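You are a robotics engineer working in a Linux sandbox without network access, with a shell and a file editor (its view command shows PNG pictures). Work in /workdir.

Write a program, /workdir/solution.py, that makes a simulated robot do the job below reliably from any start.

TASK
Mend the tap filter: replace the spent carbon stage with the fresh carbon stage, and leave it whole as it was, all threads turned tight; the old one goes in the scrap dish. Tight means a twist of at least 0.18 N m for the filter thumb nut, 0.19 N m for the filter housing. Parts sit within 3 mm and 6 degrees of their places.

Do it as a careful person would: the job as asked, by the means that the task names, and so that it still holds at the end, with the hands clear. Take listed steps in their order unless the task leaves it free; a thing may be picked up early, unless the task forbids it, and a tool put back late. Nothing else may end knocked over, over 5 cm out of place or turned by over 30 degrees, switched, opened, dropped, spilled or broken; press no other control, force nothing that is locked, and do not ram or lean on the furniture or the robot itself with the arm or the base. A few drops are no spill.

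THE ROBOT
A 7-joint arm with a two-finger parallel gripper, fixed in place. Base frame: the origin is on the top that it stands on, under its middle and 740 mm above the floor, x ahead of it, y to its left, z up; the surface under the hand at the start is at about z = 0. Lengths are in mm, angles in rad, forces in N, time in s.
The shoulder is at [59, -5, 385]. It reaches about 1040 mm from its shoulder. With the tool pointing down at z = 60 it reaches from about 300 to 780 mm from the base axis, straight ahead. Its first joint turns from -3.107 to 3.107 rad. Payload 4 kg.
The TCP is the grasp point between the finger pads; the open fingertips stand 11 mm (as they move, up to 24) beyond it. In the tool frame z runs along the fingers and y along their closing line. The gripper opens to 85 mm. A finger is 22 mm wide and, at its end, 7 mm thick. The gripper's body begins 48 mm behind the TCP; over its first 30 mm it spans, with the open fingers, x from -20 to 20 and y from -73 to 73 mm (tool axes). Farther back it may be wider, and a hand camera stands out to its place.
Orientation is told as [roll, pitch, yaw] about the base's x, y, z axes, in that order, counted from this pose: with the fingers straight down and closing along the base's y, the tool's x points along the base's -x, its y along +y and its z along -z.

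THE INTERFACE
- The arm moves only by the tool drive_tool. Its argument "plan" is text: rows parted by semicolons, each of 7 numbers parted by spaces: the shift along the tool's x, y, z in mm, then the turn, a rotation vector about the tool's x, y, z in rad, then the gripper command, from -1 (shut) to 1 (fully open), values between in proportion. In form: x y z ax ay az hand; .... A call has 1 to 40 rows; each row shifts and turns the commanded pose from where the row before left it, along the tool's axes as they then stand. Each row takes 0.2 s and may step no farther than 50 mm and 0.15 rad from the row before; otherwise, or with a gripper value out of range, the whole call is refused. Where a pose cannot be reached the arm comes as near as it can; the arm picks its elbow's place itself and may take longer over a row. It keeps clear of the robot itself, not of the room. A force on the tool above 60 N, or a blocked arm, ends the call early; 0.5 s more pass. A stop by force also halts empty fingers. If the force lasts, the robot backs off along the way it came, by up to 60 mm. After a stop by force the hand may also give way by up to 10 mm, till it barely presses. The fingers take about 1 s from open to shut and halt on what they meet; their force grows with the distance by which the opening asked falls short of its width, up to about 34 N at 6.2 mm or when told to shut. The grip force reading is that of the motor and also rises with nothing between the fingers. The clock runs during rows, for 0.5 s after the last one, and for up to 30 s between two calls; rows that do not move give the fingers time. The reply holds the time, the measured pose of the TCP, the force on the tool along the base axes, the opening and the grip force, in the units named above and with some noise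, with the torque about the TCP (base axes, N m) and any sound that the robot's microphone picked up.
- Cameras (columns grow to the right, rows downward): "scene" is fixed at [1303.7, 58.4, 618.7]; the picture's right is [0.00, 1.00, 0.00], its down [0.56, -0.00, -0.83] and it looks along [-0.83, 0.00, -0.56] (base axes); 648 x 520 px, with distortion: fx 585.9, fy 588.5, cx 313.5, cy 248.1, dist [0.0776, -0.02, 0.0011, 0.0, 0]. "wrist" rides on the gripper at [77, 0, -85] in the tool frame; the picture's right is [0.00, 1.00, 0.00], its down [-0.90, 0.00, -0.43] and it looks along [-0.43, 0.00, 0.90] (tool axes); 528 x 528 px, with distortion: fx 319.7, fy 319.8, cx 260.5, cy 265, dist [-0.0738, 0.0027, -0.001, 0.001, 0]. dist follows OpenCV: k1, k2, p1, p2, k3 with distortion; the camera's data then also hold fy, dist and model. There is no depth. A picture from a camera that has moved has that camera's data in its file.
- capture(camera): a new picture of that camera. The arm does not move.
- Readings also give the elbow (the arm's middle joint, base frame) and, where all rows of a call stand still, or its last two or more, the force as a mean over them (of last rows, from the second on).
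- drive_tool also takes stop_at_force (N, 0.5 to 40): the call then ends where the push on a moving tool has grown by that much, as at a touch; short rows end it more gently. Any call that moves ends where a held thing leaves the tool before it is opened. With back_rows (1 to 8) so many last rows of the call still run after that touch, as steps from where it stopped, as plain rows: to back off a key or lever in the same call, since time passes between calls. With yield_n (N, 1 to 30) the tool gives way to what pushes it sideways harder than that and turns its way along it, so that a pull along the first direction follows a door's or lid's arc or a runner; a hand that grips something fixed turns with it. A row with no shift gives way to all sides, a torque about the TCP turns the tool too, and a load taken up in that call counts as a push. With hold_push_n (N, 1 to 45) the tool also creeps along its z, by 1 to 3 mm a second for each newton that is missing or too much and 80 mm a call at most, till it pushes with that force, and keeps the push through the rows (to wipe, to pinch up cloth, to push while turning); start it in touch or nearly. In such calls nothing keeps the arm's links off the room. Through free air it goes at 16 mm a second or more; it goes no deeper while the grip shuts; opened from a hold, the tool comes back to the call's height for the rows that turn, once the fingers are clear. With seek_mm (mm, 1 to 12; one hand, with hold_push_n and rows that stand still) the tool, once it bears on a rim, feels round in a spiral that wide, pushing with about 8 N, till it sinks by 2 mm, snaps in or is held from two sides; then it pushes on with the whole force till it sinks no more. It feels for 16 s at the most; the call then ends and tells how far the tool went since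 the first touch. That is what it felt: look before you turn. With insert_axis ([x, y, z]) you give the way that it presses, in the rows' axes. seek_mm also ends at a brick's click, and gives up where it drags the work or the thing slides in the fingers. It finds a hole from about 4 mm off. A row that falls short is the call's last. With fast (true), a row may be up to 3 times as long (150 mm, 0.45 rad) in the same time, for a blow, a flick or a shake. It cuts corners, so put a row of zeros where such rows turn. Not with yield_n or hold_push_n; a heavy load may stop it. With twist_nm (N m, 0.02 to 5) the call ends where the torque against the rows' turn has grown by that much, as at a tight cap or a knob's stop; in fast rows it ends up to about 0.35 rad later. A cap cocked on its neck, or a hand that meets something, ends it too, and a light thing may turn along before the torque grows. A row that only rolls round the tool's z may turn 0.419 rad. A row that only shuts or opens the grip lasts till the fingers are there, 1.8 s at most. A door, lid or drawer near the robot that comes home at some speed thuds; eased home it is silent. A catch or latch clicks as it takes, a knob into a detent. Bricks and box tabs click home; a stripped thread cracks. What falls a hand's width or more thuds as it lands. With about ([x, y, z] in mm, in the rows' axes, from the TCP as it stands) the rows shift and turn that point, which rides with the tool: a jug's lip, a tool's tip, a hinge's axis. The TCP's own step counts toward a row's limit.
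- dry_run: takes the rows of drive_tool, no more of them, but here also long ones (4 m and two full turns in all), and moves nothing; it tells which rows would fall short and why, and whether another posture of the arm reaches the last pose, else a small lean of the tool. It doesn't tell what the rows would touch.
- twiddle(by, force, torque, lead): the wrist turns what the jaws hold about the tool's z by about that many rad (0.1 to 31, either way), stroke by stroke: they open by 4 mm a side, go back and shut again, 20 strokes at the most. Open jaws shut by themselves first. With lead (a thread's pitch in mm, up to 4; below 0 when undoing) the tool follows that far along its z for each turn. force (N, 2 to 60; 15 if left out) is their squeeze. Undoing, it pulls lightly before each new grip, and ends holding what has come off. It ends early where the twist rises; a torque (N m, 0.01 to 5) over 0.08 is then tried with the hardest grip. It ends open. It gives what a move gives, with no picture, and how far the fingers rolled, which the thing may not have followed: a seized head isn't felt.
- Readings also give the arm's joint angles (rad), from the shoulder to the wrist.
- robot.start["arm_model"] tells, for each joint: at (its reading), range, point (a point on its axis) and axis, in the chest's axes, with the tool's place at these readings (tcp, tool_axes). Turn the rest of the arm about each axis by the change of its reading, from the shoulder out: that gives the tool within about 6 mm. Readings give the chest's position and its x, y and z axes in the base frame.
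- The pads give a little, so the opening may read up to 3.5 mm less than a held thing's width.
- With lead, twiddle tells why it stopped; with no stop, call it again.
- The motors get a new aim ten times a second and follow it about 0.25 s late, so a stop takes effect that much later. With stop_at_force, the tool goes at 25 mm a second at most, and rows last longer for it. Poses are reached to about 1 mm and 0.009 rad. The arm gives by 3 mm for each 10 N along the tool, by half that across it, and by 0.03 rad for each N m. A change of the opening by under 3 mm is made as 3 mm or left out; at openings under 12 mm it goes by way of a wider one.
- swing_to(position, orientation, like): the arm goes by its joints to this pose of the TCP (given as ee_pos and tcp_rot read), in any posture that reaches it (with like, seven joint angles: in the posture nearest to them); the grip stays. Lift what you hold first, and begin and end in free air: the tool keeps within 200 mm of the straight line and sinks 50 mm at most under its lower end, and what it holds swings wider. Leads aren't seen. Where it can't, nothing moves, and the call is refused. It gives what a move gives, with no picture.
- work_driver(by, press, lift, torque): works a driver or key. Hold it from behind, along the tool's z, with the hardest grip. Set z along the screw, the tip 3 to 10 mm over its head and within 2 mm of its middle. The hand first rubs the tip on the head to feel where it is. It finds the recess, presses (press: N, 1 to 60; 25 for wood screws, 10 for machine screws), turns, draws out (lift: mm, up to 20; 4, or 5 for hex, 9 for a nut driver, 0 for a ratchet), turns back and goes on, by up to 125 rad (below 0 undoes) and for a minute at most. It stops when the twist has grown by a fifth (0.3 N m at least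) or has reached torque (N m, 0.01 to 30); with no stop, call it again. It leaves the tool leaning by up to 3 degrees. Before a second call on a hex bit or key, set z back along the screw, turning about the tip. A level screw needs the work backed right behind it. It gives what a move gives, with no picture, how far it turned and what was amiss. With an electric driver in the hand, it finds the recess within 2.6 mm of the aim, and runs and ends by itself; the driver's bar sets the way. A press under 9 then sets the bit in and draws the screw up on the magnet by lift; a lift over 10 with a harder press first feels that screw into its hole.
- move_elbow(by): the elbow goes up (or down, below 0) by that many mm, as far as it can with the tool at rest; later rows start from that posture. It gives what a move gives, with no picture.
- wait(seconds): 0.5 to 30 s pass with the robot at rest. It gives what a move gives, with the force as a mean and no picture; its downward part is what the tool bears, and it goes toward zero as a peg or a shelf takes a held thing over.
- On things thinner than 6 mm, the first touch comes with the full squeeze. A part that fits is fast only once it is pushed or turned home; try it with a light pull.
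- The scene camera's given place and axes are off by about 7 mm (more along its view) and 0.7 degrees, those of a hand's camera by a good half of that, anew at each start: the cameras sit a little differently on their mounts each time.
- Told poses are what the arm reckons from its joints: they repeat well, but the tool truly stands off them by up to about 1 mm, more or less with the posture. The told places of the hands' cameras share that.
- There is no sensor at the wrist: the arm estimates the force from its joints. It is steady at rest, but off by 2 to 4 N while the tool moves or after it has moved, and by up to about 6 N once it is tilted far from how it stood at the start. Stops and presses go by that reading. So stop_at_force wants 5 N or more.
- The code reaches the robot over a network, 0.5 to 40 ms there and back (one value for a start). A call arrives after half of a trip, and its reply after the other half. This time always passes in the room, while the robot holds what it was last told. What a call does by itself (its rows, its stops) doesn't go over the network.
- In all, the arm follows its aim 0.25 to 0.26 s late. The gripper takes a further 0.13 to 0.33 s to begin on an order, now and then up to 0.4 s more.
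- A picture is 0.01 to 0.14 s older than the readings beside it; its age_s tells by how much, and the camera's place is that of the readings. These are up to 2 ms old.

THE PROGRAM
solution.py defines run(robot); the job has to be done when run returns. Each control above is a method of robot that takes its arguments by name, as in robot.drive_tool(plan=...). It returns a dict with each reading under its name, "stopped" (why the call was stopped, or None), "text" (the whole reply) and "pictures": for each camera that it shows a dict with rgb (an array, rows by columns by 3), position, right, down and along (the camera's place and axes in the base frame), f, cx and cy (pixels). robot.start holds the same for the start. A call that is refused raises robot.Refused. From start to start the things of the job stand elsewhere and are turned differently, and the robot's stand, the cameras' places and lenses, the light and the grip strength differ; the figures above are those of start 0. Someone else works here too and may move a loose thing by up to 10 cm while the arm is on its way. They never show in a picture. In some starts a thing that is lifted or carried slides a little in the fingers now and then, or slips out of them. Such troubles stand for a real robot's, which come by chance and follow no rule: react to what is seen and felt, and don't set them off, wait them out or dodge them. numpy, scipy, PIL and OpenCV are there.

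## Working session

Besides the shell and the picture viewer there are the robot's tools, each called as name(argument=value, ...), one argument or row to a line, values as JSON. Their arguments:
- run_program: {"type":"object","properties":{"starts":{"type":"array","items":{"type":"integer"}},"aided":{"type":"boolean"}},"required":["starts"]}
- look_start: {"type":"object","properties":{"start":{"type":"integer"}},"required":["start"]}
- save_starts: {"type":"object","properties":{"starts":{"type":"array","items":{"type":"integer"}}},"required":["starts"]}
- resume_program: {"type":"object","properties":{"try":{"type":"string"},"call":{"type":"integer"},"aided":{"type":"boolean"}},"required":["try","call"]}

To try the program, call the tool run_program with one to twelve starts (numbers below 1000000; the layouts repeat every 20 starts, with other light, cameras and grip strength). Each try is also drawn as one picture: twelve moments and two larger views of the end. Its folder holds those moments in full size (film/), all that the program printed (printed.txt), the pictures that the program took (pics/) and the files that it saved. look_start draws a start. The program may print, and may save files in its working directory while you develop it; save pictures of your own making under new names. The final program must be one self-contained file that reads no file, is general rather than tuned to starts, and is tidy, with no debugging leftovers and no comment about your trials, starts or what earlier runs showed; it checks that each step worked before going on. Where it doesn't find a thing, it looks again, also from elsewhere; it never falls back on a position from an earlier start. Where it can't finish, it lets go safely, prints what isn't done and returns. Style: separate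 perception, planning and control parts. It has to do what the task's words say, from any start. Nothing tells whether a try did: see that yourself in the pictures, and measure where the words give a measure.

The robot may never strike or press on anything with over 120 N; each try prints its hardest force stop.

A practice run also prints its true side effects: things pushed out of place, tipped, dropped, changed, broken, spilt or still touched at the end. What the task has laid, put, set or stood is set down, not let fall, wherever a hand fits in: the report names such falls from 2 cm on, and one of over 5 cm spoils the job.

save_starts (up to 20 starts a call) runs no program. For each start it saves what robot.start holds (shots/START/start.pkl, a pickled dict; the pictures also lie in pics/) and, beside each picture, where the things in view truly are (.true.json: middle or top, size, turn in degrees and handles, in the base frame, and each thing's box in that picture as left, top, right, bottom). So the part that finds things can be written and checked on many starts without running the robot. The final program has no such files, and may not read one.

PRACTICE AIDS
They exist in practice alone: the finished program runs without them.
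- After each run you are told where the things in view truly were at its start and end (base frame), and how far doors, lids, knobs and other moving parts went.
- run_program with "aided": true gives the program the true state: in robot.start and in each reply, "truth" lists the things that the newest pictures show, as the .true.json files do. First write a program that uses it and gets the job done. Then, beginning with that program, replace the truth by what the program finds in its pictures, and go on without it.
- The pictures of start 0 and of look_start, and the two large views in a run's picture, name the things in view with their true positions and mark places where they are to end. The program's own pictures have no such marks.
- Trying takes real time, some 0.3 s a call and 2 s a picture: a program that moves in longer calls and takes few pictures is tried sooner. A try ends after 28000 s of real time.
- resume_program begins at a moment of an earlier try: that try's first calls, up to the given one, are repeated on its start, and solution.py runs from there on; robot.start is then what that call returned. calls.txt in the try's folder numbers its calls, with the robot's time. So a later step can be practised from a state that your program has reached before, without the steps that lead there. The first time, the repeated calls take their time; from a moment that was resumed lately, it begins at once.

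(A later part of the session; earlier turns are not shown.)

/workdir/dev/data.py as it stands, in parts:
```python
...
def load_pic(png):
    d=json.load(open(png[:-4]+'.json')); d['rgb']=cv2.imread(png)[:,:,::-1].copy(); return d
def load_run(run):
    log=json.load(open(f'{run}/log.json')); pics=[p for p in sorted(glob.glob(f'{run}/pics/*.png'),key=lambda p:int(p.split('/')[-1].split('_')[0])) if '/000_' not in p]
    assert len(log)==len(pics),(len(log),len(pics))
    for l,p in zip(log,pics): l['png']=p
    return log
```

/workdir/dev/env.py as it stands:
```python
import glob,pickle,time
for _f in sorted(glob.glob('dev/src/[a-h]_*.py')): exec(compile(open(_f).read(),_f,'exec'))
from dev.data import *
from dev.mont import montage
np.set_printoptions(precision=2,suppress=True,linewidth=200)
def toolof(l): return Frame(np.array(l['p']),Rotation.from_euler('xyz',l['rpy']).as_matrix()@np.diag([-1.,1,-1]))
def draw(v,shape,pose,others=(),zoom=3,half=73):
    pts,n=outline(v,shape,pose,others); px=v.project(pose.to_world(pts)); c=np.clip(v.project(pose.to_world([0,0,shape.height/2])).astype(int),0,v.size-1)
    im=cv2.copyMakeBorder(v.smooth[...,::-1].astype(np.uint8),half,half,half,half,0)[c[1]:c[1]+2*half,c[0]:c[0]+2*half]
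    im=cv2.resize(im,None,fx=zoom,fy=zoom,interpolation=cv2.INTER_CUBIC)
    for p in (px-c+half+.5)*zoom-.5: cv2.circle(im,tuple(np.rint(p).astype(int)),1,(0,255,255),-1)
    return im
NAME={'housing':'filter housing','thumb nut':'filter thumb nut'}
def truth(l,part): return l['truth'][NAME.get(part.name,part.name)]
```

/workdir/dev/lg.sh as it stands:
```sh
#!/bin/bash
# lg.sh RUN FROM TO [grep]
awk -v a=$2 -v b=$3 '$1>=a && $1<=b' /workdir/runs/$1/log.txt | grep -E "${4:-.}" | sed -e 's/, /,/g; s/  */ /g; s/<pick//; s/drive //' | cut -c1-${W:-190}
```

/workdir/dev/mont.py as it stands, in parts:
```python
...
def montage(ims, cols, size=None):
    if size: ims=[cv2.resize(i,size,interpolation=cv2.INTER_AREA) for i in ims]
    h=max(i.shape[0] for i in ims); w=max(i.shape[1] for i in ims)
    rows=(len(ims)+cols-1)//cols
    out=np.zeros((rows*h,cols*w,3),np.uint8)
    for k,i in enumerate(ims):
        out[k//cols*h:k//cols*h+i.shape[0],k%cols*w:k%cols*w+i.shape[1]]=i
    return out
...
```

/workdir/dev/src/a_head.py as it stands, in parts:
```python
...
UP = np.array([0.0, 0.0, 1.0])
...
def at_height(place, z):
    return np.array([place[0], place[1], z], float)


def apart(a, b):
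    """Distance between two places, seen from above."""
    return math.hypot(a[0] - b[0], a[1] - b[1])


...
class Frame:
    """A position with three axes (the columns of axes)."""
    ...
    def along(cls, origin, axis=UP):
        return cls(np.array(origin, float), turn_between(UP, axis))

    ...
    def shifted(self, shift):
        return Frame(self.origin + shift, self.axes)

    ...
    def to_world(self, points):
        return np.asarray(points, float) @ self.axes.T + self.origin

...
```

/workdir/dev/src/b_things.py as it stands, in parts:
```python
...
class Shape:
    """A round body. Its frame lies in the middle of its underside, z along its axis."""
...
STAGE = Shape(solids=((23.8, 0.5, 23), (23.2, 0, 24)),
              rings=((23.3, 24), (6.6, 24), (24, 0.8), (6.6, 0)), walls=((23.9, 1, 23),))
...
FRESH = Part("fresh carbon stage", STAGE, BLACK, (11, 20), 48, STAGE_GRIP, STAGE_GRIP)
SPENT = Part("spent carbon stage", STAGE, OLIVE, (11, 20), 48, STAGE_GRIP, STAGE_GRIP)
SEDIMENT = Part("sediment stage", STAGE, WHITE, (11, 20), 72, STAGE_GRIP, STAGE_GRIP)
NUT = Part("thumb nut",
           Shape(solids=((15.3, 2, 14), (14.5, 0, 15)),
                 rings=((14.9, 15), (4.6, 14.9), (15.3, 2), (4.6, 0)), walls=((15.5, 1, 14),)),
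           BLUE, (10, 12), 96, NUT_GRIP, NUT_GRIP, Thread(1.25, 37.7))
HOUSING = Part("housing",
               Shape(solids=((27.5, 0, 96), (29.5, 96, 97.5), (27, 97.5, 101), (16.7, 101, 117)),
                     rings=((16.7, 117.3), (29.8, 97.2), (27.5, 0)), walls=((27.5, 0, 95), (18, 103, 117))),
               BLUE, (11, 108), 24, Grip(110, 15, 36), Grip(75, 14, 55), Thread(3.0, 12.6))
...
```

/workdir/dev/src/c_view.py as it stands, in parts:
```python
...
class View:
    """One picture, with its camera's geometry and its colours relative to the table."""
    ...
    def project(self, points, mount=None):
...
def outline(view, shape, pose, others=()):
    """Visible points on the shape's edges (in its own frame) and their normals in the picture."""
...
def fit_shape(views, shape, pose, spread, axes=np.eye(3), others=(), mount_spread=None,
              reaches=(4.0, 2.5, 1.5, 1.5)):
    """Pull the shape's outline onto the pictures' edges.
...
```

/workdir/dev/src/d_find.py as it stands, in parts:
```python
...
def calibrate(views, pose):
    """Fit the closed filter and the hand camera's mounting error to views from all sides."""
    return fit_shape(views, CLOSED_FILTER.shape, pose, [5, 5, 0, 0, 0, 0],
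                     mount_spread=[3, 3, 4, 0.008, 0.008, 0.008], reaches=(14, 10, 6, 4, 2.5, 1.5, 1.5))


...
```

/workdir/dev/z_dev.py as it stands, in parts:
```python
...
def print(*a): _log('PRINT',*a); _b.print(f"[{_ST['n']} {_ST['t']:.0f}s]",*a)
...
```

View /workdir/dev/o.png

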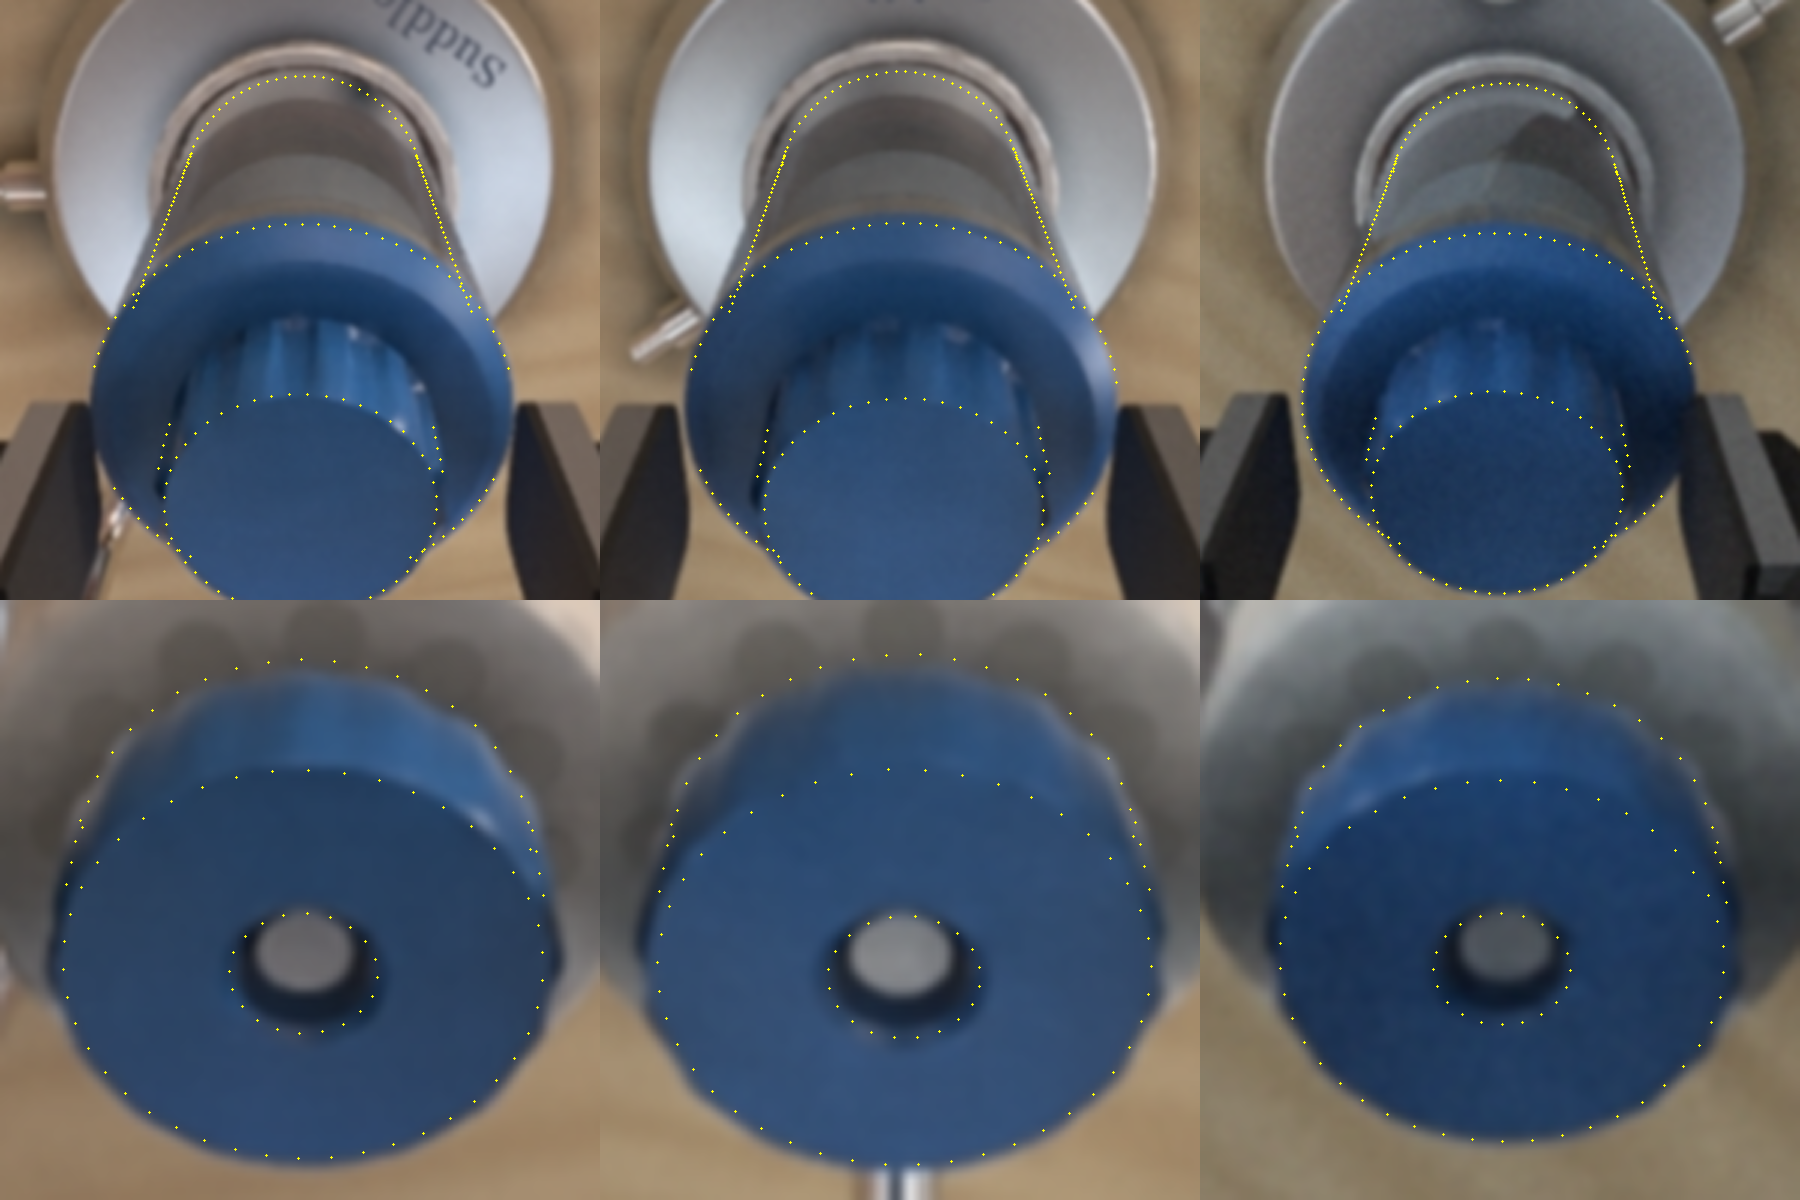

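```bash
cd /workdir && cat >> dev/env.py <<'E'
def calibrated(run):
    L=load_run(run); m=np.zeros(6)
    V=lambda i:View(load_pic(L[i]['png']),m,toolof(L[i]),L[i]['gap'])
    idx=[i for i,l in enumerate(L) if 'look_round' in l['who'] or (i<9 and '<listcomp>' in l['who'])][:6]
    vs=[V(i) for i in idx]; T=np.array(L[idx[0]]['truth']['filter housing']['centre'],float); T[2]=0
    f=calibrate(vs[:3],Frame.along(T)); f=calibrate(vs,f.pose); m[:]=f.mount
    return L,V,f.pose
def profile(samples,shape,vary,values):
    """mean edge strength across the outline as one parameter varies; vary(value)->Shape with only that edge"""
    out=[]
    for val in values:
        sh=vary(val); tot=[]
        for v,pose,others in samples:
            pts,n=outline(v,Shape(shape.solids,sh.rings,sh.walls),pose,others)
            if not len(pts): continue
            px=v.project(pose.to_world(pts)); g=lambda o:cv2.remap(v.smooth,(px[:,:1]+o*n[:,:1]).astype(np.float32),(px[:,1:]+o*n[:,1:]).astype(np.float32),cv2.INTER_CUBIC)[:,0]
            a,b=g(-.5),g(.5); tot.append(np.mean(np.linalg.norm(a-b,axis=1)/(a.mean(1)+40)))
        out.append(np.mean(tot) if tot else 0)
    return np.array(out)
def peaks(values,p):
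    return [(round(float(values[i]),2),round(float(p[i]),3)) for i in range(1,len(p)-1) if p[i]>p[i-1] and p[i]>=p[i+1] and p[i]>0.3*p.max()]
E
cat > dev/geo5.py <<'E'
from dev.env import *
H=[];P=[];N=[];NP=[];S=[]
top=lambda sh:Shape(sh.solids,sh.rings[:1])
for s in (0,9,10,11):
    L,V,foot=calibrated(f'runs/015_start{s}')
    for i,l in enumerate(L):
        if l['cam']!='wrist': continue
        w=l['who']; z=l['p'][2]
        for part,on,off in ((HOUSING,H,P),(NUT,N,NP),(SEDIMENT,S,S),(FRESH,S,S)):
            try: t=truth(l,part)
            except KeyError: continue
            c=np.array(t['centre'],float); b=c-part.shape.height/2*UP
            if t['tilt']>0 or apart(c,l['p'])>4 or z-b[2]-part.shape.height>70 or not any(k in w for k in('take','release','hover')): continue
            zb=min((0,part.seat),key=lambda q:abs(q-b[2]))
            if abs(zb-b[2])>1: continue
            if part is NUT and zb>0 and truth(l,HOUSING)['centre'][2]>70: continue
            v=V(i); sh=Shape(part.shape.solids,part.shape.rings[:1 if part is HOUSING else 2])
            f=fit_shape([v],sh,Frame.along(at_height(b,zb)),[4,4,0,0,0,0],reaches=(6,3,2,1.5))
            (on if zb>0 else off).append((v,f.pose,[(Shape(((35,0,31),),()),f.pose.shifted(-24*UP))] if zb>0 and part is HOUSING else []))
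print(len(H),len(P),len(N),len(NP),len(S))
R=lambda r,z:Shape((),((r,z),)); W=lambda r,a,b:Shape((),(),((r,a,b),))
small=lambda sh,d:Shape(tuple((r-d,a+.5,b-.5) for r,a,b in sh.solids),())
hs=Shape(((26,1,96),(15,96,116)),())
for name,smp in (('on foot',H),('parked',P)):
    x=np.arange(26,33,.1); print(name,'tube r',peaks(x,profile(smp,hs,lambda r:W(r,20,90),x)))
    x=np.arange(90,104,.2); print(name,'cap z at r29.7',peaks(x,profile(smp,hs,lambda z:R(29.7,z),x)))
    x=np.arange(15,20,.1); print(name,'knob r',peaks(x,profile(smp,hs,lambda r:R(r,117.3),x)),'wall',peaks(x,profile(smp,Shape((),()),lambda r:W(r,103,116),x)))
x=np.arange(-8,10,.25); print('bottom z at r29.5',peaks(x,profile(P,hs,lambda z:R(29.5,z),x)))
for name,smp in (('nut on',N),('nut parked',NP)):
    ns=Shape(((13,1,14.5),),())
    x=np.arange(13,17,.1); print(name,'top r',peaks(x,profile(smp,ns,lambda r:R(r,15),x)))
    x=np.arange(3,7,.1); print(name,'hole r',peaks(x,profile(smp,ns,lambda r:R(r,15),x)))
    x=np.arange(-3,8,.2); print(name,'low z at r15.3',peaks(x,profile(smp,ns,lambda z:R(15.3,z),x)))
ss=Shape(((22,1,23.5),),())
x=np.arange(21,26,.1); print('stage top r',peaks(x,profile(S,ss,lambda r:R(r,24),x)))
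x=np.arange(5,9,.1); print('hole r',peaks(x,profile(S,ss,lambda r:R(r,24),x)))
x=np.arange(-4,6,.2); print('low z at r24',peaks(x,profile(S,ss,lambda z:R(24,z),x)))
x=np.arange(21,27,.1); print('wall',peaks(x,profile(S,ss,lambda r:W(r,1,23),x)))
E
python3 -m dev.geo5
```

```text
12 4 12 16 50
on foot tube r [(29.8, 0.178)]
on foot cap z at r29.7 [(92.4, 0.125), (97.0, 0.164), (101.4, 0.066), (101.8, 0.066), (103.2, 0.073)]
on foot knob r [(16.8, 0.2)] wall [(16.4, 0.131), (17.5, 0.069), (18.4, 0.137)]
parked tube r [(26.2, 0.061), (28.6, 0.092), (29.8, 0.124)]
parked cap z at r29.7 [(96.4, 0.266)]
parked knob r [(16.8, 0.118)] wall [(16.5, 0.082), (18.2, 0.091)]
bottom z at r29.5 [(-3.0, 0.026), (-1.75, 0.026), (-0.75, 0.026), (3.75, 0.024), (5.5, 0.024), (6.5, 0.024), (7.25, 0.024)]
nut on top r [(15.2, 0.172)]
nut on hole r [(4.4, 0.203)]
nut on low z at r15.3 [(-2.4, 0.055), (3.4, 0.1)]
nut parked top r [(15.5, 0.132)]
nut parked hole r [(4.3, 0.372)]
nut parked low z at r15.3 [(3.8, 0.098)]
stage top r [(23.4, 0.082)]
hole r [(6.6, 0.12)]
low z at r24 [(-2.0, 0.175)]
wall [(22.7, 0.049), (24.4, 0.138)]
```

```bash
cd /workdir && python3 - <<'E'
import json
for t in json.load(open('/workdir/shots/0/pics/000_scene.true.json'))['things'] if isinstance(json.load(open('/workdir/shots/0/pics/000_scene.true.json')),dict) else json.load(open('/workdir/shots/0/pics/000_scene.true.json')): print(t['name'],t.get('size'),t.get('centre'))
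E
cat > dev/v3.py <<'E'
from dev.env import *
L,V,foot=calibrated('runs/015_start11'); ims=[]
for i,part,z in ((101,FRESH,0),(126,SEDIMENT,0),(53,SEDIMENT,72),(96,SPENT,48),(124,SEDIMENT,0),(100,FRESH,0)):
    v=V(i); b=at_height(truth(L[i],part)['centre'],z)
    f=fit_shape([v],Shape(STAGE.solids,STAGE.rings[:2]),Frame.along(b),[4,4,0,0,0,0],reaches=(6,3,2,1.5))
    print(i,L[i]['who'],f.support,f.pose.origin-b)
    ims.append(draw(v,STAGE,f.pose,zoom=4,half=75))
cv2.imwrite('dev/o.png',montage(ims,3))
E
python3 -m dev.v3
```

```text
filter foot [135.0, 173.0, 125.0] [514.0, 173.0, 62.0]
mineral stage [46.0, 46.0, 24.0] [495.0, 160.0, 36.0]
fresh carbon stage [46.0, 46.0, 24.0] [672.0, -2.0, 12.0]
sediment stage [46.0, 46.0, 24.0] [495.0, 160.0, 84.0]
filter thumb nut [31.0, 31.0, 15.0] [495.0, 160.0, 103.0]
filter housing [59.0, 59.0, 117.0] [495.0, 160.0, 83.0]
spent carbon stage [46.0, 46.0, 24.0] [495.0, 160.0, 60.0]
filter scrap [110.0, 90.0] None
leaflet [420.0, 193.0, 265.0] [577.0, 444.0, 133.0]
101 from_hand<take<pick 0.9024390243902439 [0.01 0.8  0.  ]
126 from_hand<take<pick 0.8395061728395061 [1.06 0.81 0.  ]
53 from_hand<take<pick 0.7777777777777778 [0.46 0.37 0.  ]
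96 from_hand<take<pick 0.6052631578947368 [ 0.33 -0.38  0.  ]
124 from_hand<hover_over<take 0.7191011235955056 [0.33 0.23 0.  ]
100 from_hand<take<pick 0.8314606741573034 [0.2  0.27 0.  ]
```

View /workdir/dev/o.png

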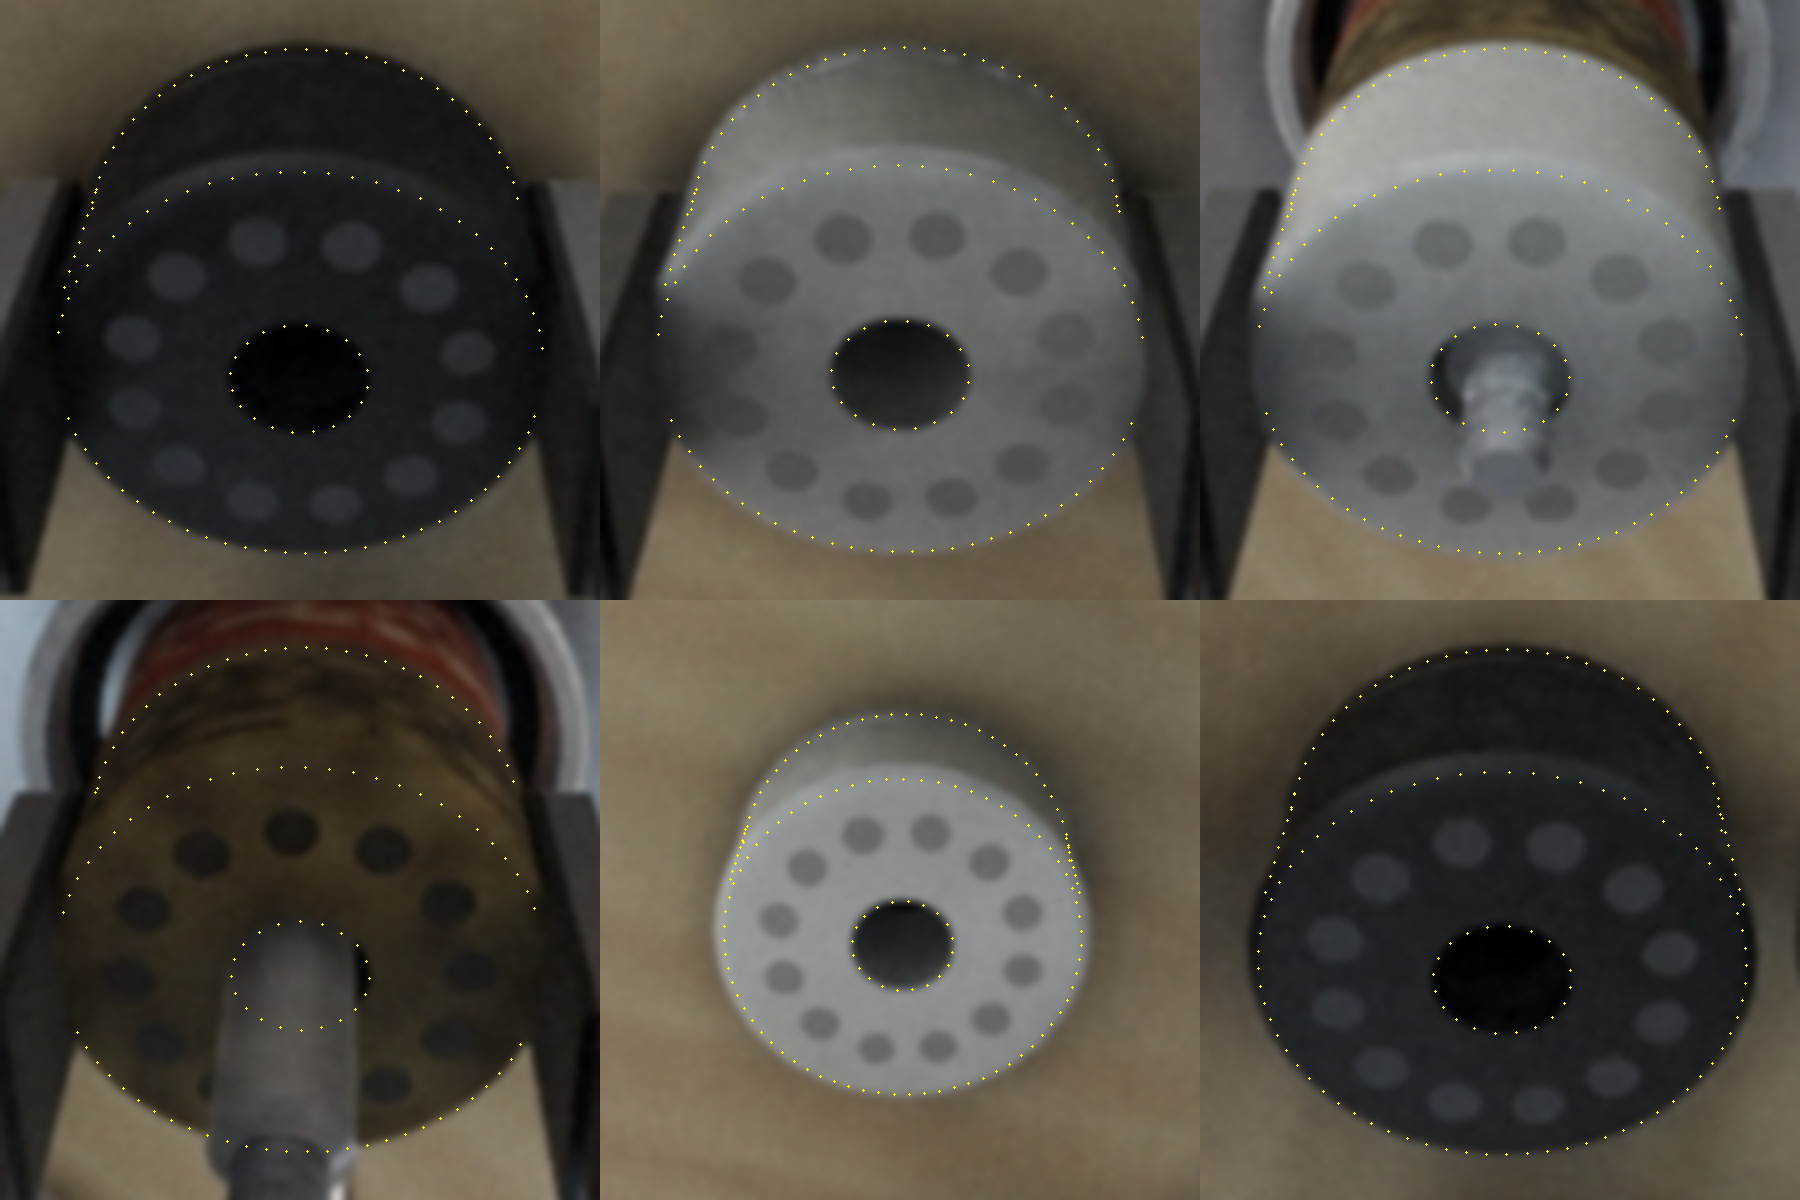

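```bash
cd /workdir && grep -h -i -E "twiddle|rolled|stroke" runs/0{05,06,07,08,12,13,14}_*/printed.txt | cut -c1-420 | head -24; W=200 dev/lg.sh 015_start0 120 150 | head -24; ls runs/015_start0; cat runs/015_start11/calls.txt | head -3
```

```text
[start] time_s: 242.1 | ee_pos: [495.4, 160.8, 126.3] | tcp_rot: [-0.01, -0.004, 0.876] | ft_force: [-1.1, -0.4, -1.5] | mean force: [-1.11, -0.36, -1.48] | wrist_torque: [0.02, -0.37, 0.07] | finger_gap: 47.7 | grasp_force: 0.1 | fingers rolled: -12.566 | strokes: 5
[twiddle] time_s: 314.8 | ee_pos: [495.9, 160.4, 129.4] | tcp_rot: [0.009, -0.007, 0.873] | ft_force: [-0.7, 0.1, 0.7] | mean force: [-0.77, 0.08, 0.71] | wrist_torque: [-0.05, -0.2, -0.01] | finger_gap: 47.1 | grasp_force: 0.1 | fingers rolled: -12.566 | strokes: 5
[twiddle] time_s: 351.6 | ee_pos: [495.9, 160.4, 135.6] | tcp_rot: [0.007, 0.002, 0.871] | ft_force: [-1.6, -0.8, -1.7] | wrist_torque: [0.1, -0.26, 0.05] | finger_gap: 30.7 | grasp_force: 33.8 | fingers rolled: -6.283 | strokes: 3 | stopped: it has come off its thread and is still held
[twiddle] t: 583.4 | p: [495.7, 160.1, 123.1] | r: [0.009, -0.002, -0.22] | F: [-0.3, -0.1, 0.3] | tq: [0.11, -0.11, -0.01] | gap: 45.9 | fingers rolled: 16.232 | strokes: 6 | j3,7 0.87 -2.92
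[twiddle] t: 653.5 | p: [495.9, 161.0, 120.4] | r: [-0.009, -0.014, 1.25] | F: [-1.5, -0.5, -1.6] | tq: [0.06, -0.27, 0.09] | gap: 46.8 | fingers rolled: 11.903 | strokes: 6 | stopped: the twist at the wrist rose to the torque asked for | j3,7 0.52 -1.70
[undo] t: 85.4 | p: [496.1, 160.8, 155.4] | r: [0.007, -0.004, 0.888] | F: [1.0, -1.1, 0.4] | tq: [0.13, 0.05, -0.06] | gap: 53.6 | fingers rolled: -13.107 | strokes: 6 | j3,7 -0.98 2.90
[undo] t: 146.1 | p: [493.6, 160.8, 156.5] | r: [-0.007, 0.002, -1.682] | F: [-0.3, -1.0, 0.0] | tq: [0.25, -0.1, -0.04] | gap: 53.6 | fingers rolled: -3.368 | strokes: 6 | stopped: it turns too hard, or the strokes slip, at about 0.67 N m | j3,7 -0.36 0.80
[do] t: 178.4 | p: [489.3, 153.1, 170.6] | r: [-0.002, 0.0, 1.697] | F: [-0.9, -1.6, -0.1] | tq: [0.13, 0.02, 0.02] | gap: 0.0 | fingers rolled: 0.0 | strokes: 0 | stopped: the jaws are shut, and hold nothing | j3,7 0.39 -1.47
[undo] t: 81.2 | p: [403.5, 283.7, 160.4] | r: [0.011, -0.002, 1.216] | F: [-0.3, -0.9, -0.1] | tq: [0.11, -0.07, -0.03] | gap: 36.0 | fingers rolled: -13.107 | strokes: 6 | stopped: it has come off its thread and is still held | j3,7 -1.02 2.85
[do] t: 170.3 | p: [403.7, 284.6, 149.7] | r: [-0.009, 0.007, -0.74] | F: [-1.4, -1.4, 1.2] | tq: [0.05, -0.13, 0.02] | gap: 53.6 | fingers rolled: 10.978 | strokes: 6 | stopped: the twist at the wrist rose to the torque asked for | j3,7 -0.88 0.96
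[undo] t: 84.2 | p: [637.8, -215.1, 156.0] | r: [0.004, 0.002, -0.354] | F: [-1.4, 1.7, -2.4] | tq: [-0.14, -0.15, -0.08] | gap: 53.6 | fingers rolled: -12.584 | strokes: 6 | j3,7 -0.56 2.83
[undo] t: 113.0 | p: [641.2, -219.7, 160.3] | r: [0.002, 0.002, -0.274] | F: [-1.3, 0.4, -2.7] | tq: [0.12, -0.21, -0.2] | gap: 35.7 | fingers rolled: -3.159 | strokes: 3 | stopped: it has come off its thread and is still held | j3,7 -0.59 2.91
[do] t: 193.3 | p: [642.8, -224.6, 149.1] | r: [-0.007, 0.004, 1.138] | F: [-0.6, 2.4, -1.2] | tq: [-0.27, -0.19, 0.01] | gap: 52.4 | fingers rolled: 10.507 | strokes: 5 | stopped: the twist at the wrist rose to the torque asked for | j3,7 0.05 -1.61
[undo] t: 86.6 | p: [621.3, -176.1, 155.7] | r: [-0.003, 0.011, -0.112] | F: [0.7, -0.1, 1.7] | tq: [-0.14, -0.01, -0.01] | gap: 53.6 | fingers rolled: -12.758 | strokes: 6 | j3,7 -0.64 2.94
[undo] t: 106.5 | p: [621.5, -175.4, 161.4] | r: [-0.002, 0.007, -0.108] | F: [0.8, 0.4, -1.5] | tq: [0.15, 0.07, -0.37] | gap: 36.0 | fingers rolled: -3.142 | strokes: 2 | stopped: it has come off its thread and is still held | j3,7 -0.66 2.93
[do] t: 188.0 | p: [614.2, -175.1, 152.2] | r: [0.005, 0.009, 1.286] | F: [0.2, 1.2, 0.4] | tq: [-0.16, 0.05, -0.17] | gap: 53.1 | fingers rolled: 10.402 | strokes: 5 | stopped: the twist at the wrist rose to the torque asked for | j3,7 0.17 -1.45
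[start] t: 85.4 | p: [495.8, 160.9, 155.3] | r: [0.007, -0.004, 0.889] | F: [1.0, -1.1, 0.4] | tq: [0.13, 0.05, -0.06] | gap: 53.6 | fingers rolled: -13.107 | strokes: 6 | j3,7 -0.98 2.90
[start] t: 85.4 | p: [495.8, 160.9, 155.3] | r: [0.007, -0.004, 0.889] | F: [1.0, -1.1, 0.4] | tq: [0.13, 0.05, -0.06] | gap: 53.6 | fingers rolled: -13.107 | strokes: 6 | j3,7 -0.98 2.90
 120 162.2 rise<comes_free<unscrew p [493.3,159.7,121.8] r [0.004,0.0,-1.077] F [-0.5,-5.4,0.8] tq -0.09 g 31.3 j [-0.1,1.6] 
 120 162.2 comes_free False
 121 164.2 set_fingers<regrip<unscrew p [493.3,159.7,121.8] r [0.005,0.002,-1.07] F [1.6,-0.7,-0.4] tq 0.04 g 42.8 j [-0.1,1.6] 
 122 167.3 screw<regrip<unscrew p [493.6,162.1,121.2] r [-0.002,0.002,1.794] F [-0.5,-1.5,0.7] tq 0.03 g 43.1 j [1.0,-0.9] 
 123 168.3 wait rest<from_hand<regrip p [493.0,162.1,121.2] r [0.0,0.002,1.8] F [-0.8,-1.3,0.9] tq -0.03 g 43.1 j [1.0,-0.8] 
 124 168.3 PIC 23 from_hand<regrip<unscrew
 124 168.3 track_foot 0.82 [492.3,161.7,0.0] T [492.0,161.0,36.0] -51.0
 125 169.1 move<regrip<unscrew p [492.0,162.4,121.3] r [0.0,0.002,1.8] F [0.1,-0.8,-0.2] tq -0.01 g 43.1 j [1.0,-0.8] 
 126 170.5 set_fingers<regrip<unscrew p [492.1,162.4,121.3] r [0.0,0.002,1.8] F [0.2,-0.7,-0.1] tq -0.02 g 31.9 j [1.0,-0.8] 
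 127 171.5 wait rest<is_holding<regrip p [492.1,162.4,121.3] r [0.0,0.002,1.801] F [0.1,-0.7,0.2] tq 0.0 g 31.9 j [1.0,-0.8] 
 128 172.6 rise<unscrew<draw_off_rod p [492.1,162.4,121.3] r [0.0,0.002,1.801] F [0.8,-0.5,-2.9] tq 0.01 g 31.9 j [1.0,-0.8] 
 129 175.9 screw<unscrew<draw_off_rod p [493.0,160.0,121.8] r [0.002,-0.007,-1.08] F [-0.7,-3.9,-2.8] tq -0.12 g 31.9 j [-0.1,1.6] 
 130 177.0 rise<unscrew<draw_off_rod p [493.0,160.0,121.7] r [0.002,-0.007,-1.08] F [-2.3,-4.7,1.5] tq -0.06 g 31.6 j [-0.1,1.6] 
 131 178.2 rise<comes_free<unscrew p [493.0,160.0,121.8] r [0.0,-0.007,-1.08] F [0.2,-3.7,-6.7] tq -0.07 g 31.6 j [-0.1,1.6] 
 132 179.3 rise<comes_free<unscrew p [493.0,160.0,121.7] r [0.0,-0.005,-1.08] F [-2.2,-4.7,1.5] tq -0.06 g 31.6 j [-0.1,1.6] 
 132 179.3 comes_free False
 133 181.4 set_fingers<regrip<unscrew p [493.0,160.1,121.8] r [0.0,-0.007,-1.073] F [-1.1,-1.0,0.4] tq -0.11 g 43.7 j [-0.1,1.6] 
 134 184.7 screw<regrip<unscrew p [492.4,161.7,120.6] r [-0.004,0.001,1.794] F [0.8,-0.9,-0.6] tq -0.01 g 43.7 j [1.1,-0.8] 
 135 185.7 wait rest<from_hand<regrip p [492.1,161.8,121.1] r [-0.004,0.002,1.798] F [0.5,-0.3,-0.3] tq 0.05 g 43.7 j [1.1,-0.8] 
 136 185.7 PIC 24 from_hand<regrip<unscrew
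 136 185.7 track_foot 0.81 [492.3,161.9,0.0] T [492.0,161.0,36.0] -51.0
 137 186.5 move<regrip<unscrew p [492.1,161.8,121.0] r [-0.004,0.002,1.798] F [0.6,-0.3,-0.3] tq 0.04 g 43.7 j [1.1,-0.8] 
 138 187.8 set_fingers<regrip<unscrew p [492.2,161.8,121.1] r [-0.004,0.002,1.796] F [0.7,-0.1,0.0] tq 0.03 g 31.3 j [1.1,-0.8] 
 139 188.9 wait rest<is_holding<regrip p [492.2,161.8,121.1] r [-0.005,0.002,1.796] F [0.9,0.1,0.5] tq 0.08 g 31.3 j [1.1,-0.8] 
calls.txt
film
film.png
log.json
log.txt
map.png
mount.json
pics
printed.txt
solution.py
1 1.2 s drive_tool
2 2.3 s drive_tool
3 3.8 s swing_to
```

View /workdir/runs/015_start11/map.png

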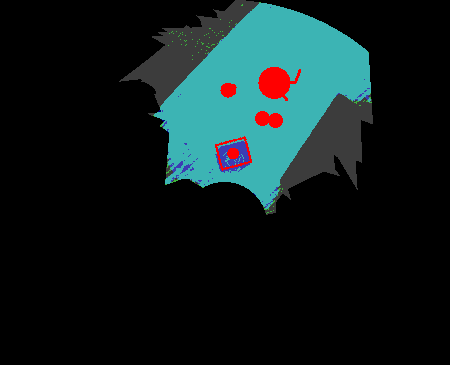

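```bash
cd /workdir && for s in 0 9 10; do echo "== $s"; grep -E "travel<put_aside|check_hold" runs/015_start$s/log.txt | grep -E "g 3[01]\." | head -3 | sed 's/  */ /g; s/, /,/g' | cut -c1-150;  grep -E "rise<(unscrew|comes_free)" runs/015_start$s/log.txt | head -16 | awk '{for(i=1;i<=NF;i++){if($i=="p")z=$(i+3); if($i=="F")f=$(i+3)}; printf "%s %s %s| ",substr($4,6,5),z,f}'; echo; done; grep -n -i -E "tq|torque" runs/008_start0/printed.txt | head -0; grep -l -i "slip\|foot yaw\|yaw" runs/00[5-9]*/printed.txt; sed -n 1,30p runs/007_start0/printed.txt | cut -c1-200
```

```text
== 0
 178 245.5 drive move<travel<put_aside p [491.3,165.4,164.2] r [-0.005,0.005,-1.071] F [-0.3,-1.2,-18.9] tq -0.03 g 31.3 j [-0.2,1.6] 
 200 281.5 drive move<travel<put_aside p [487.0,169.7,163.6] r [-0.002,0.004,-1.063] F [-0.9,-1.4,-18.6] tq 0.04 g 31.6 j [-0.3,1.5] 
 321 446.5 drive move<travel<put_aside p [473.6,174.3,165.7] r [-0.007,-0.005,-1.039] F [0.4,0.3,-18.5] tq 0.07 g 31.9 j [-0.0,1.7] 
unscr 149.3] -3.5]| unscr 150.6] -0.8]| comes 150.6] -8.8]| comes 150.5] -1.6]| unscr 150.2] -5.6]| unscr 151.9] -3.4]| comes 152.0] -9.1]| comes 151.9] -3.2]| unscr 151.4] -5.5]| unscr 153.2] -3.7]| comes 153.3] -11.5]| comes 153.2] -3.4]| unscr 154.2] -3.6]| unscr 155.5] 0.2]| comes 159.1] -3.0]| unscr 120.7] -3.8]| 
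== 9
 133 174.6 drive move<travel<put_aside p [622.6,-174.0,169.0] r [0.002,0.002,-1.742] F [3.6,-1.5,-14.8] tq -0.18 g 31.6 j [-0.3,1.5] 
 157 210.3 drive move<travel<put_aside p [623.0,-168.6,168.6] r [0.003,0.0,-1.728] F [2.7,-0.3,-14.8] tq -0.11 g 31.3 j [-0.4,1.5] 
 206 274.1 drive move<travel<put_aside p [616.7,-163.0,162.0] r [-0.005,0.005,-1.721] F [0.2,-0.6,-17.3] tq 0.0 g 31.3 j [-0.3,1.5] 
unscr 149.2] -2.1]| unscr 150.6] 0.6]| comes 150.7] -4.8]| comes 150.5] -0.4]| unscr 150.3] -2.5]| unscr 151.6] -3.2]| comes 151.9] -9.3]| comes 151.7] -3.7]| unscr 151.6] -3.4]| unscr 153.0] -0.8]| comes 153.2] -6.4]| comes 153.0] -0.8]| unscr 154.0] -1.4]| unscr 155.6] 2.5]| comes 158.7] -1.6]| unscr 121.5] -0.7]| 
== 10
 169 229.9 drive move<travel<put_aside p [404.0,285.6,166.7] r [-0.002,0.002,-0.75] F [-1.1,-0.7,-18.0] tq -0.19 g 30.7 j [-0.0,1.7] 
 170 234.0 drive move<travel<put_aside p [403.5,136.9,164.7] r [-0.002,-0.003,-2.353] F [-0.2,-0.6,-17.1] tq 0.02 g 30.7 j [0.4,0.8] 
 171 235.6 drive move<travel<put_aside p [402.7,135.5,119.4] r [-0.002,-0.004,-2.356] F [-4.1,-2.2,-11.5] tq -0.05 g 30.7 j [0.3,0.9] stopped in row 6
unscr 149.0] -4.7]| unscr 150.2] 0.7]| comes 150.2] -7.9]| comes 150.2] 0.7]| unscr 150.4] -4.0]| unscr 152.1] 0.2]| comes 152.1] -7.0]| comes 152.1] -0.2]| unscr 151.4] -4.8]| unscr 152.9] -1.8]| comes 153.0] -11.2]| comes 152.9] -3.3]| unscr 153.8] -2.7]| unscr 154.9] 1.3]| comes 157.8] -0.8]| unscr 121.4] -3.2]| 
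runs/008_start0/printed.txt
runs/009_start0/printed.txt
[start] t: 441.6 | p: [495.1, 160.0, 170.7] | r: [0.002, 0.002, 0.88] | F: [-1.1, -1.2, 0.9] | tq: [0.16, -0.24, -0.07] | gap: 66.0 | j3,7 -1.28 2.74
[grip 55] t: 442.7 | p: [495.0, 160.1, 170.5] | r: [0.002, 0.002, 0.88] | F: [-1.1, -1.3, 0.9] | tq: [0.17, -0.24, -0.06] | gap: 55.2 | j3,7 -1.28 2.74
[move [495. 160. 260.]] t: 443.8 | p: [495.7, 159.7, 259.7] | r: [0.005, 0.0, 0.879] | F: [-1.2, -0.8, -0.2] | tq: [0.11, -0.26, 0.03] | gap: 55.2 | j3,7 -1.41 2.83
[swing] t: 449.2 | p: [560.0, 41.1, 220.0] | r: [0.002, -0.004, -1.897] | F: [-0.6, 0.6, -0.5] | tq: [-0.14, -0.14, -0.01] | gap: 55.2 | j3,7 0.02 1.17
[move [560  41  60]] t: 450.6 | p: [560.8, 41.6, 60.0] | r: [0.0, 0.005, -1.904] | F: [0.9, -1.0, -0.7] | tq: [0.17, -0.05, -0.04] | gap: 55.2 | j3,7 -0.00 1.16
[move [560.  41.  25.]] t: 452.1 | p: [558.8, 40.3, 24.8] | r: [0.0, -0.002, -1.899] | F: [-0.4, -0.4, 1.0] | tq: [-0.06, -0.05, 0.08] | gap: 55.2 | j3,7 -0.00 1.16
[grip 0] t: 453.6 | p: [558.8, 40.3, 25.0] | r: [0.0, -0.002, -1.899] | F: [-0.2, -0.4, 1.1] | tq: [-0.06, -0.01, 0.09] | gap: 31.6 | j3,7 -0.00 1.16
[move [560  41 170]] t: 456.2 | p: [560.7, 41.2, 170.2] | r: [0.0, -0.002, -1.899] | F: [-0.9, 0.2, -1.3] | tq: [0.0, -0.25, 0.02] | gap: 31.6 | j3,7 0.00 1.16
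[move [495. 160. 170.]] t: 458.5 | p: [494.9, 160.3, 170.5] | r: [-0.002, 0.002, -0.7] | F: [-0.8, -1.2, -0.6] | tq: [0.11, -0.07, 0.07] | gap: 31.6 | j3,7 -0.30 1.84
[move [495. 160. 142.]] t: 459.2 | p: [494.4, 160.7, 141.7] | r: [0.002, 0.004, -0.7] | F: [-1.4, -0.9, -0.3] | tq: [0.26, -0.31, 0.01] | gap: 31.6 | j3,7 -0.29 1.82
   T filter thumb nut [494.0, 161.0, 124.0] 28.0 1 [116.0, 132.0]
[move [495. 160. 115.]] t: 461.5 | p: [496.3, 160.1, 128.3] | r: [0.004, 0.004, -0.702] | F: [0.9, -0.2, 1.0] | tq: [-0.03, 0.08, 0.06] | gap: 31.6 | stopped in row 9: the force on the tool changed by
   T filter foot [515.0, 173.0, 62.0] -48.0 0 [0.0, 125.0]
   T filter thumb nut [495.0, 160.0, 111.0] 28.0 0 [103.0, 118.0]
[roll 1.4] t: 464.2 | p: [495.4, 159.9, 128.0] | r: [0.003, 0.003, -2.103] | F: [-3.0, -1.0, 4.0] | tq: [0.1, -0.26, 0.01] | gap: 31.6 | j3,7 0.08 0.77
   T filter thumb nut [495.0, 160.0, 111.0] -52.0 0 [103.0, 118.0]
[roll 1.4] t: 466.8 | p: [495.2, 160.4, 127.6] | r: [-0.005, -0.002, 2.786] | F: [-2.5, 0.9, 4.7] | tq: [0.13, 0.02, 0.05] | gap: 31.6 | j3,7 0.43 -0.27
   T filter thumb nut [495.0, 160.0, 110.0] -133.0 0 [103.0, 118.0]
[roll 1.4] t: 469.6 | p: [495.7, 160.9, 127.3] | r: [-0.007, -0.007, 1.38] | F: [-2.5, 0.8, 6.7] | tq: [0.06, -0.11, 0.07] | gap: 31.6 | j3,7 0.77 -1.40
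   T filter thumb nut [495.0, 160.0, 110.0] 147.0 0 [103.0, 118.0]
[grip 44] t: 471.1 | p: [495.7, 160.9, 127.2] | r: [-0.007, -0.005, 1.381] | F: [-0.2, 0.0, 0.4] | tq: [0.08, -0.14, 0.05] | gap: 44.3 | j3,7 0.77 -1.40
   T filter thumb nut [495.0, 160.0, 110.0] 147.0 0 [103.0, 118.0]
[roll -4.2] t: 474.8 | p: [495.8, 159.4, 124.4] | r: [0.002, -0.002, -0.697] | F: [-0.2, -0.9, -0.1] | tq: [0.1, -0.12, 0.02] | gap: 44.3 | j3,7 -0.54 1.55
[grip 0] t: 476.1 | p: [496.7, 159.7, 125.3] | r: [0.004, -0.004, -0.697] | F: [0.7, -0.3, 0.6] | tq: [0.26, -0.13, 0.01] | gap: 31.6 | j3,7 -0.54 1.55
[roll 4.2] t: 482.9 | p: [496.0, 161.5, 124.6] | r: [-0.005, -0.004, 1.383] | F: [-0.6, 2.2, 0.9] | tq: [0.07, -0.2, -0.12] | gap: 31.3 | j3,7 0.55 -1.57
   T filter foot [515.0, 173.0, 62.0] -48.0 0 [0.0, 125.0]
   T filter thumb nut [495.0, 160.0, 109.0] -95.0 0 [102.0, 117.0]
[grip 44] t: 484.1 | p: [495.8, 159.4, 123.2] | r: [-0.004, -0.004, 1.383] | F: [0.2, -1.8, 0.1] | tq: [0.23, 0.04, 0.0] | gap: 44.0 | j3,7 0.55 -1.56
[roll -4.2] t: 487.7 | p: [496.8, 159.7, 123.4] | r: [0.005, -0.002, -0.697] | F: [-0.2, -2.2, -0.1] | tq: [0.22, -0.12, -0.03] | gap: 44.0 | j3,7 -0.87 1.30
[grip 0] t: 489.0 | p: [496.5, 159.6, 123.5] | r: [0.009, -0.003, -0.698] | F: [1.7, -2.1, -0.7] | tq: [0.39, -0.28, 0.11] | gap: 31.3 | j3,7 -0.86 1.30
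```

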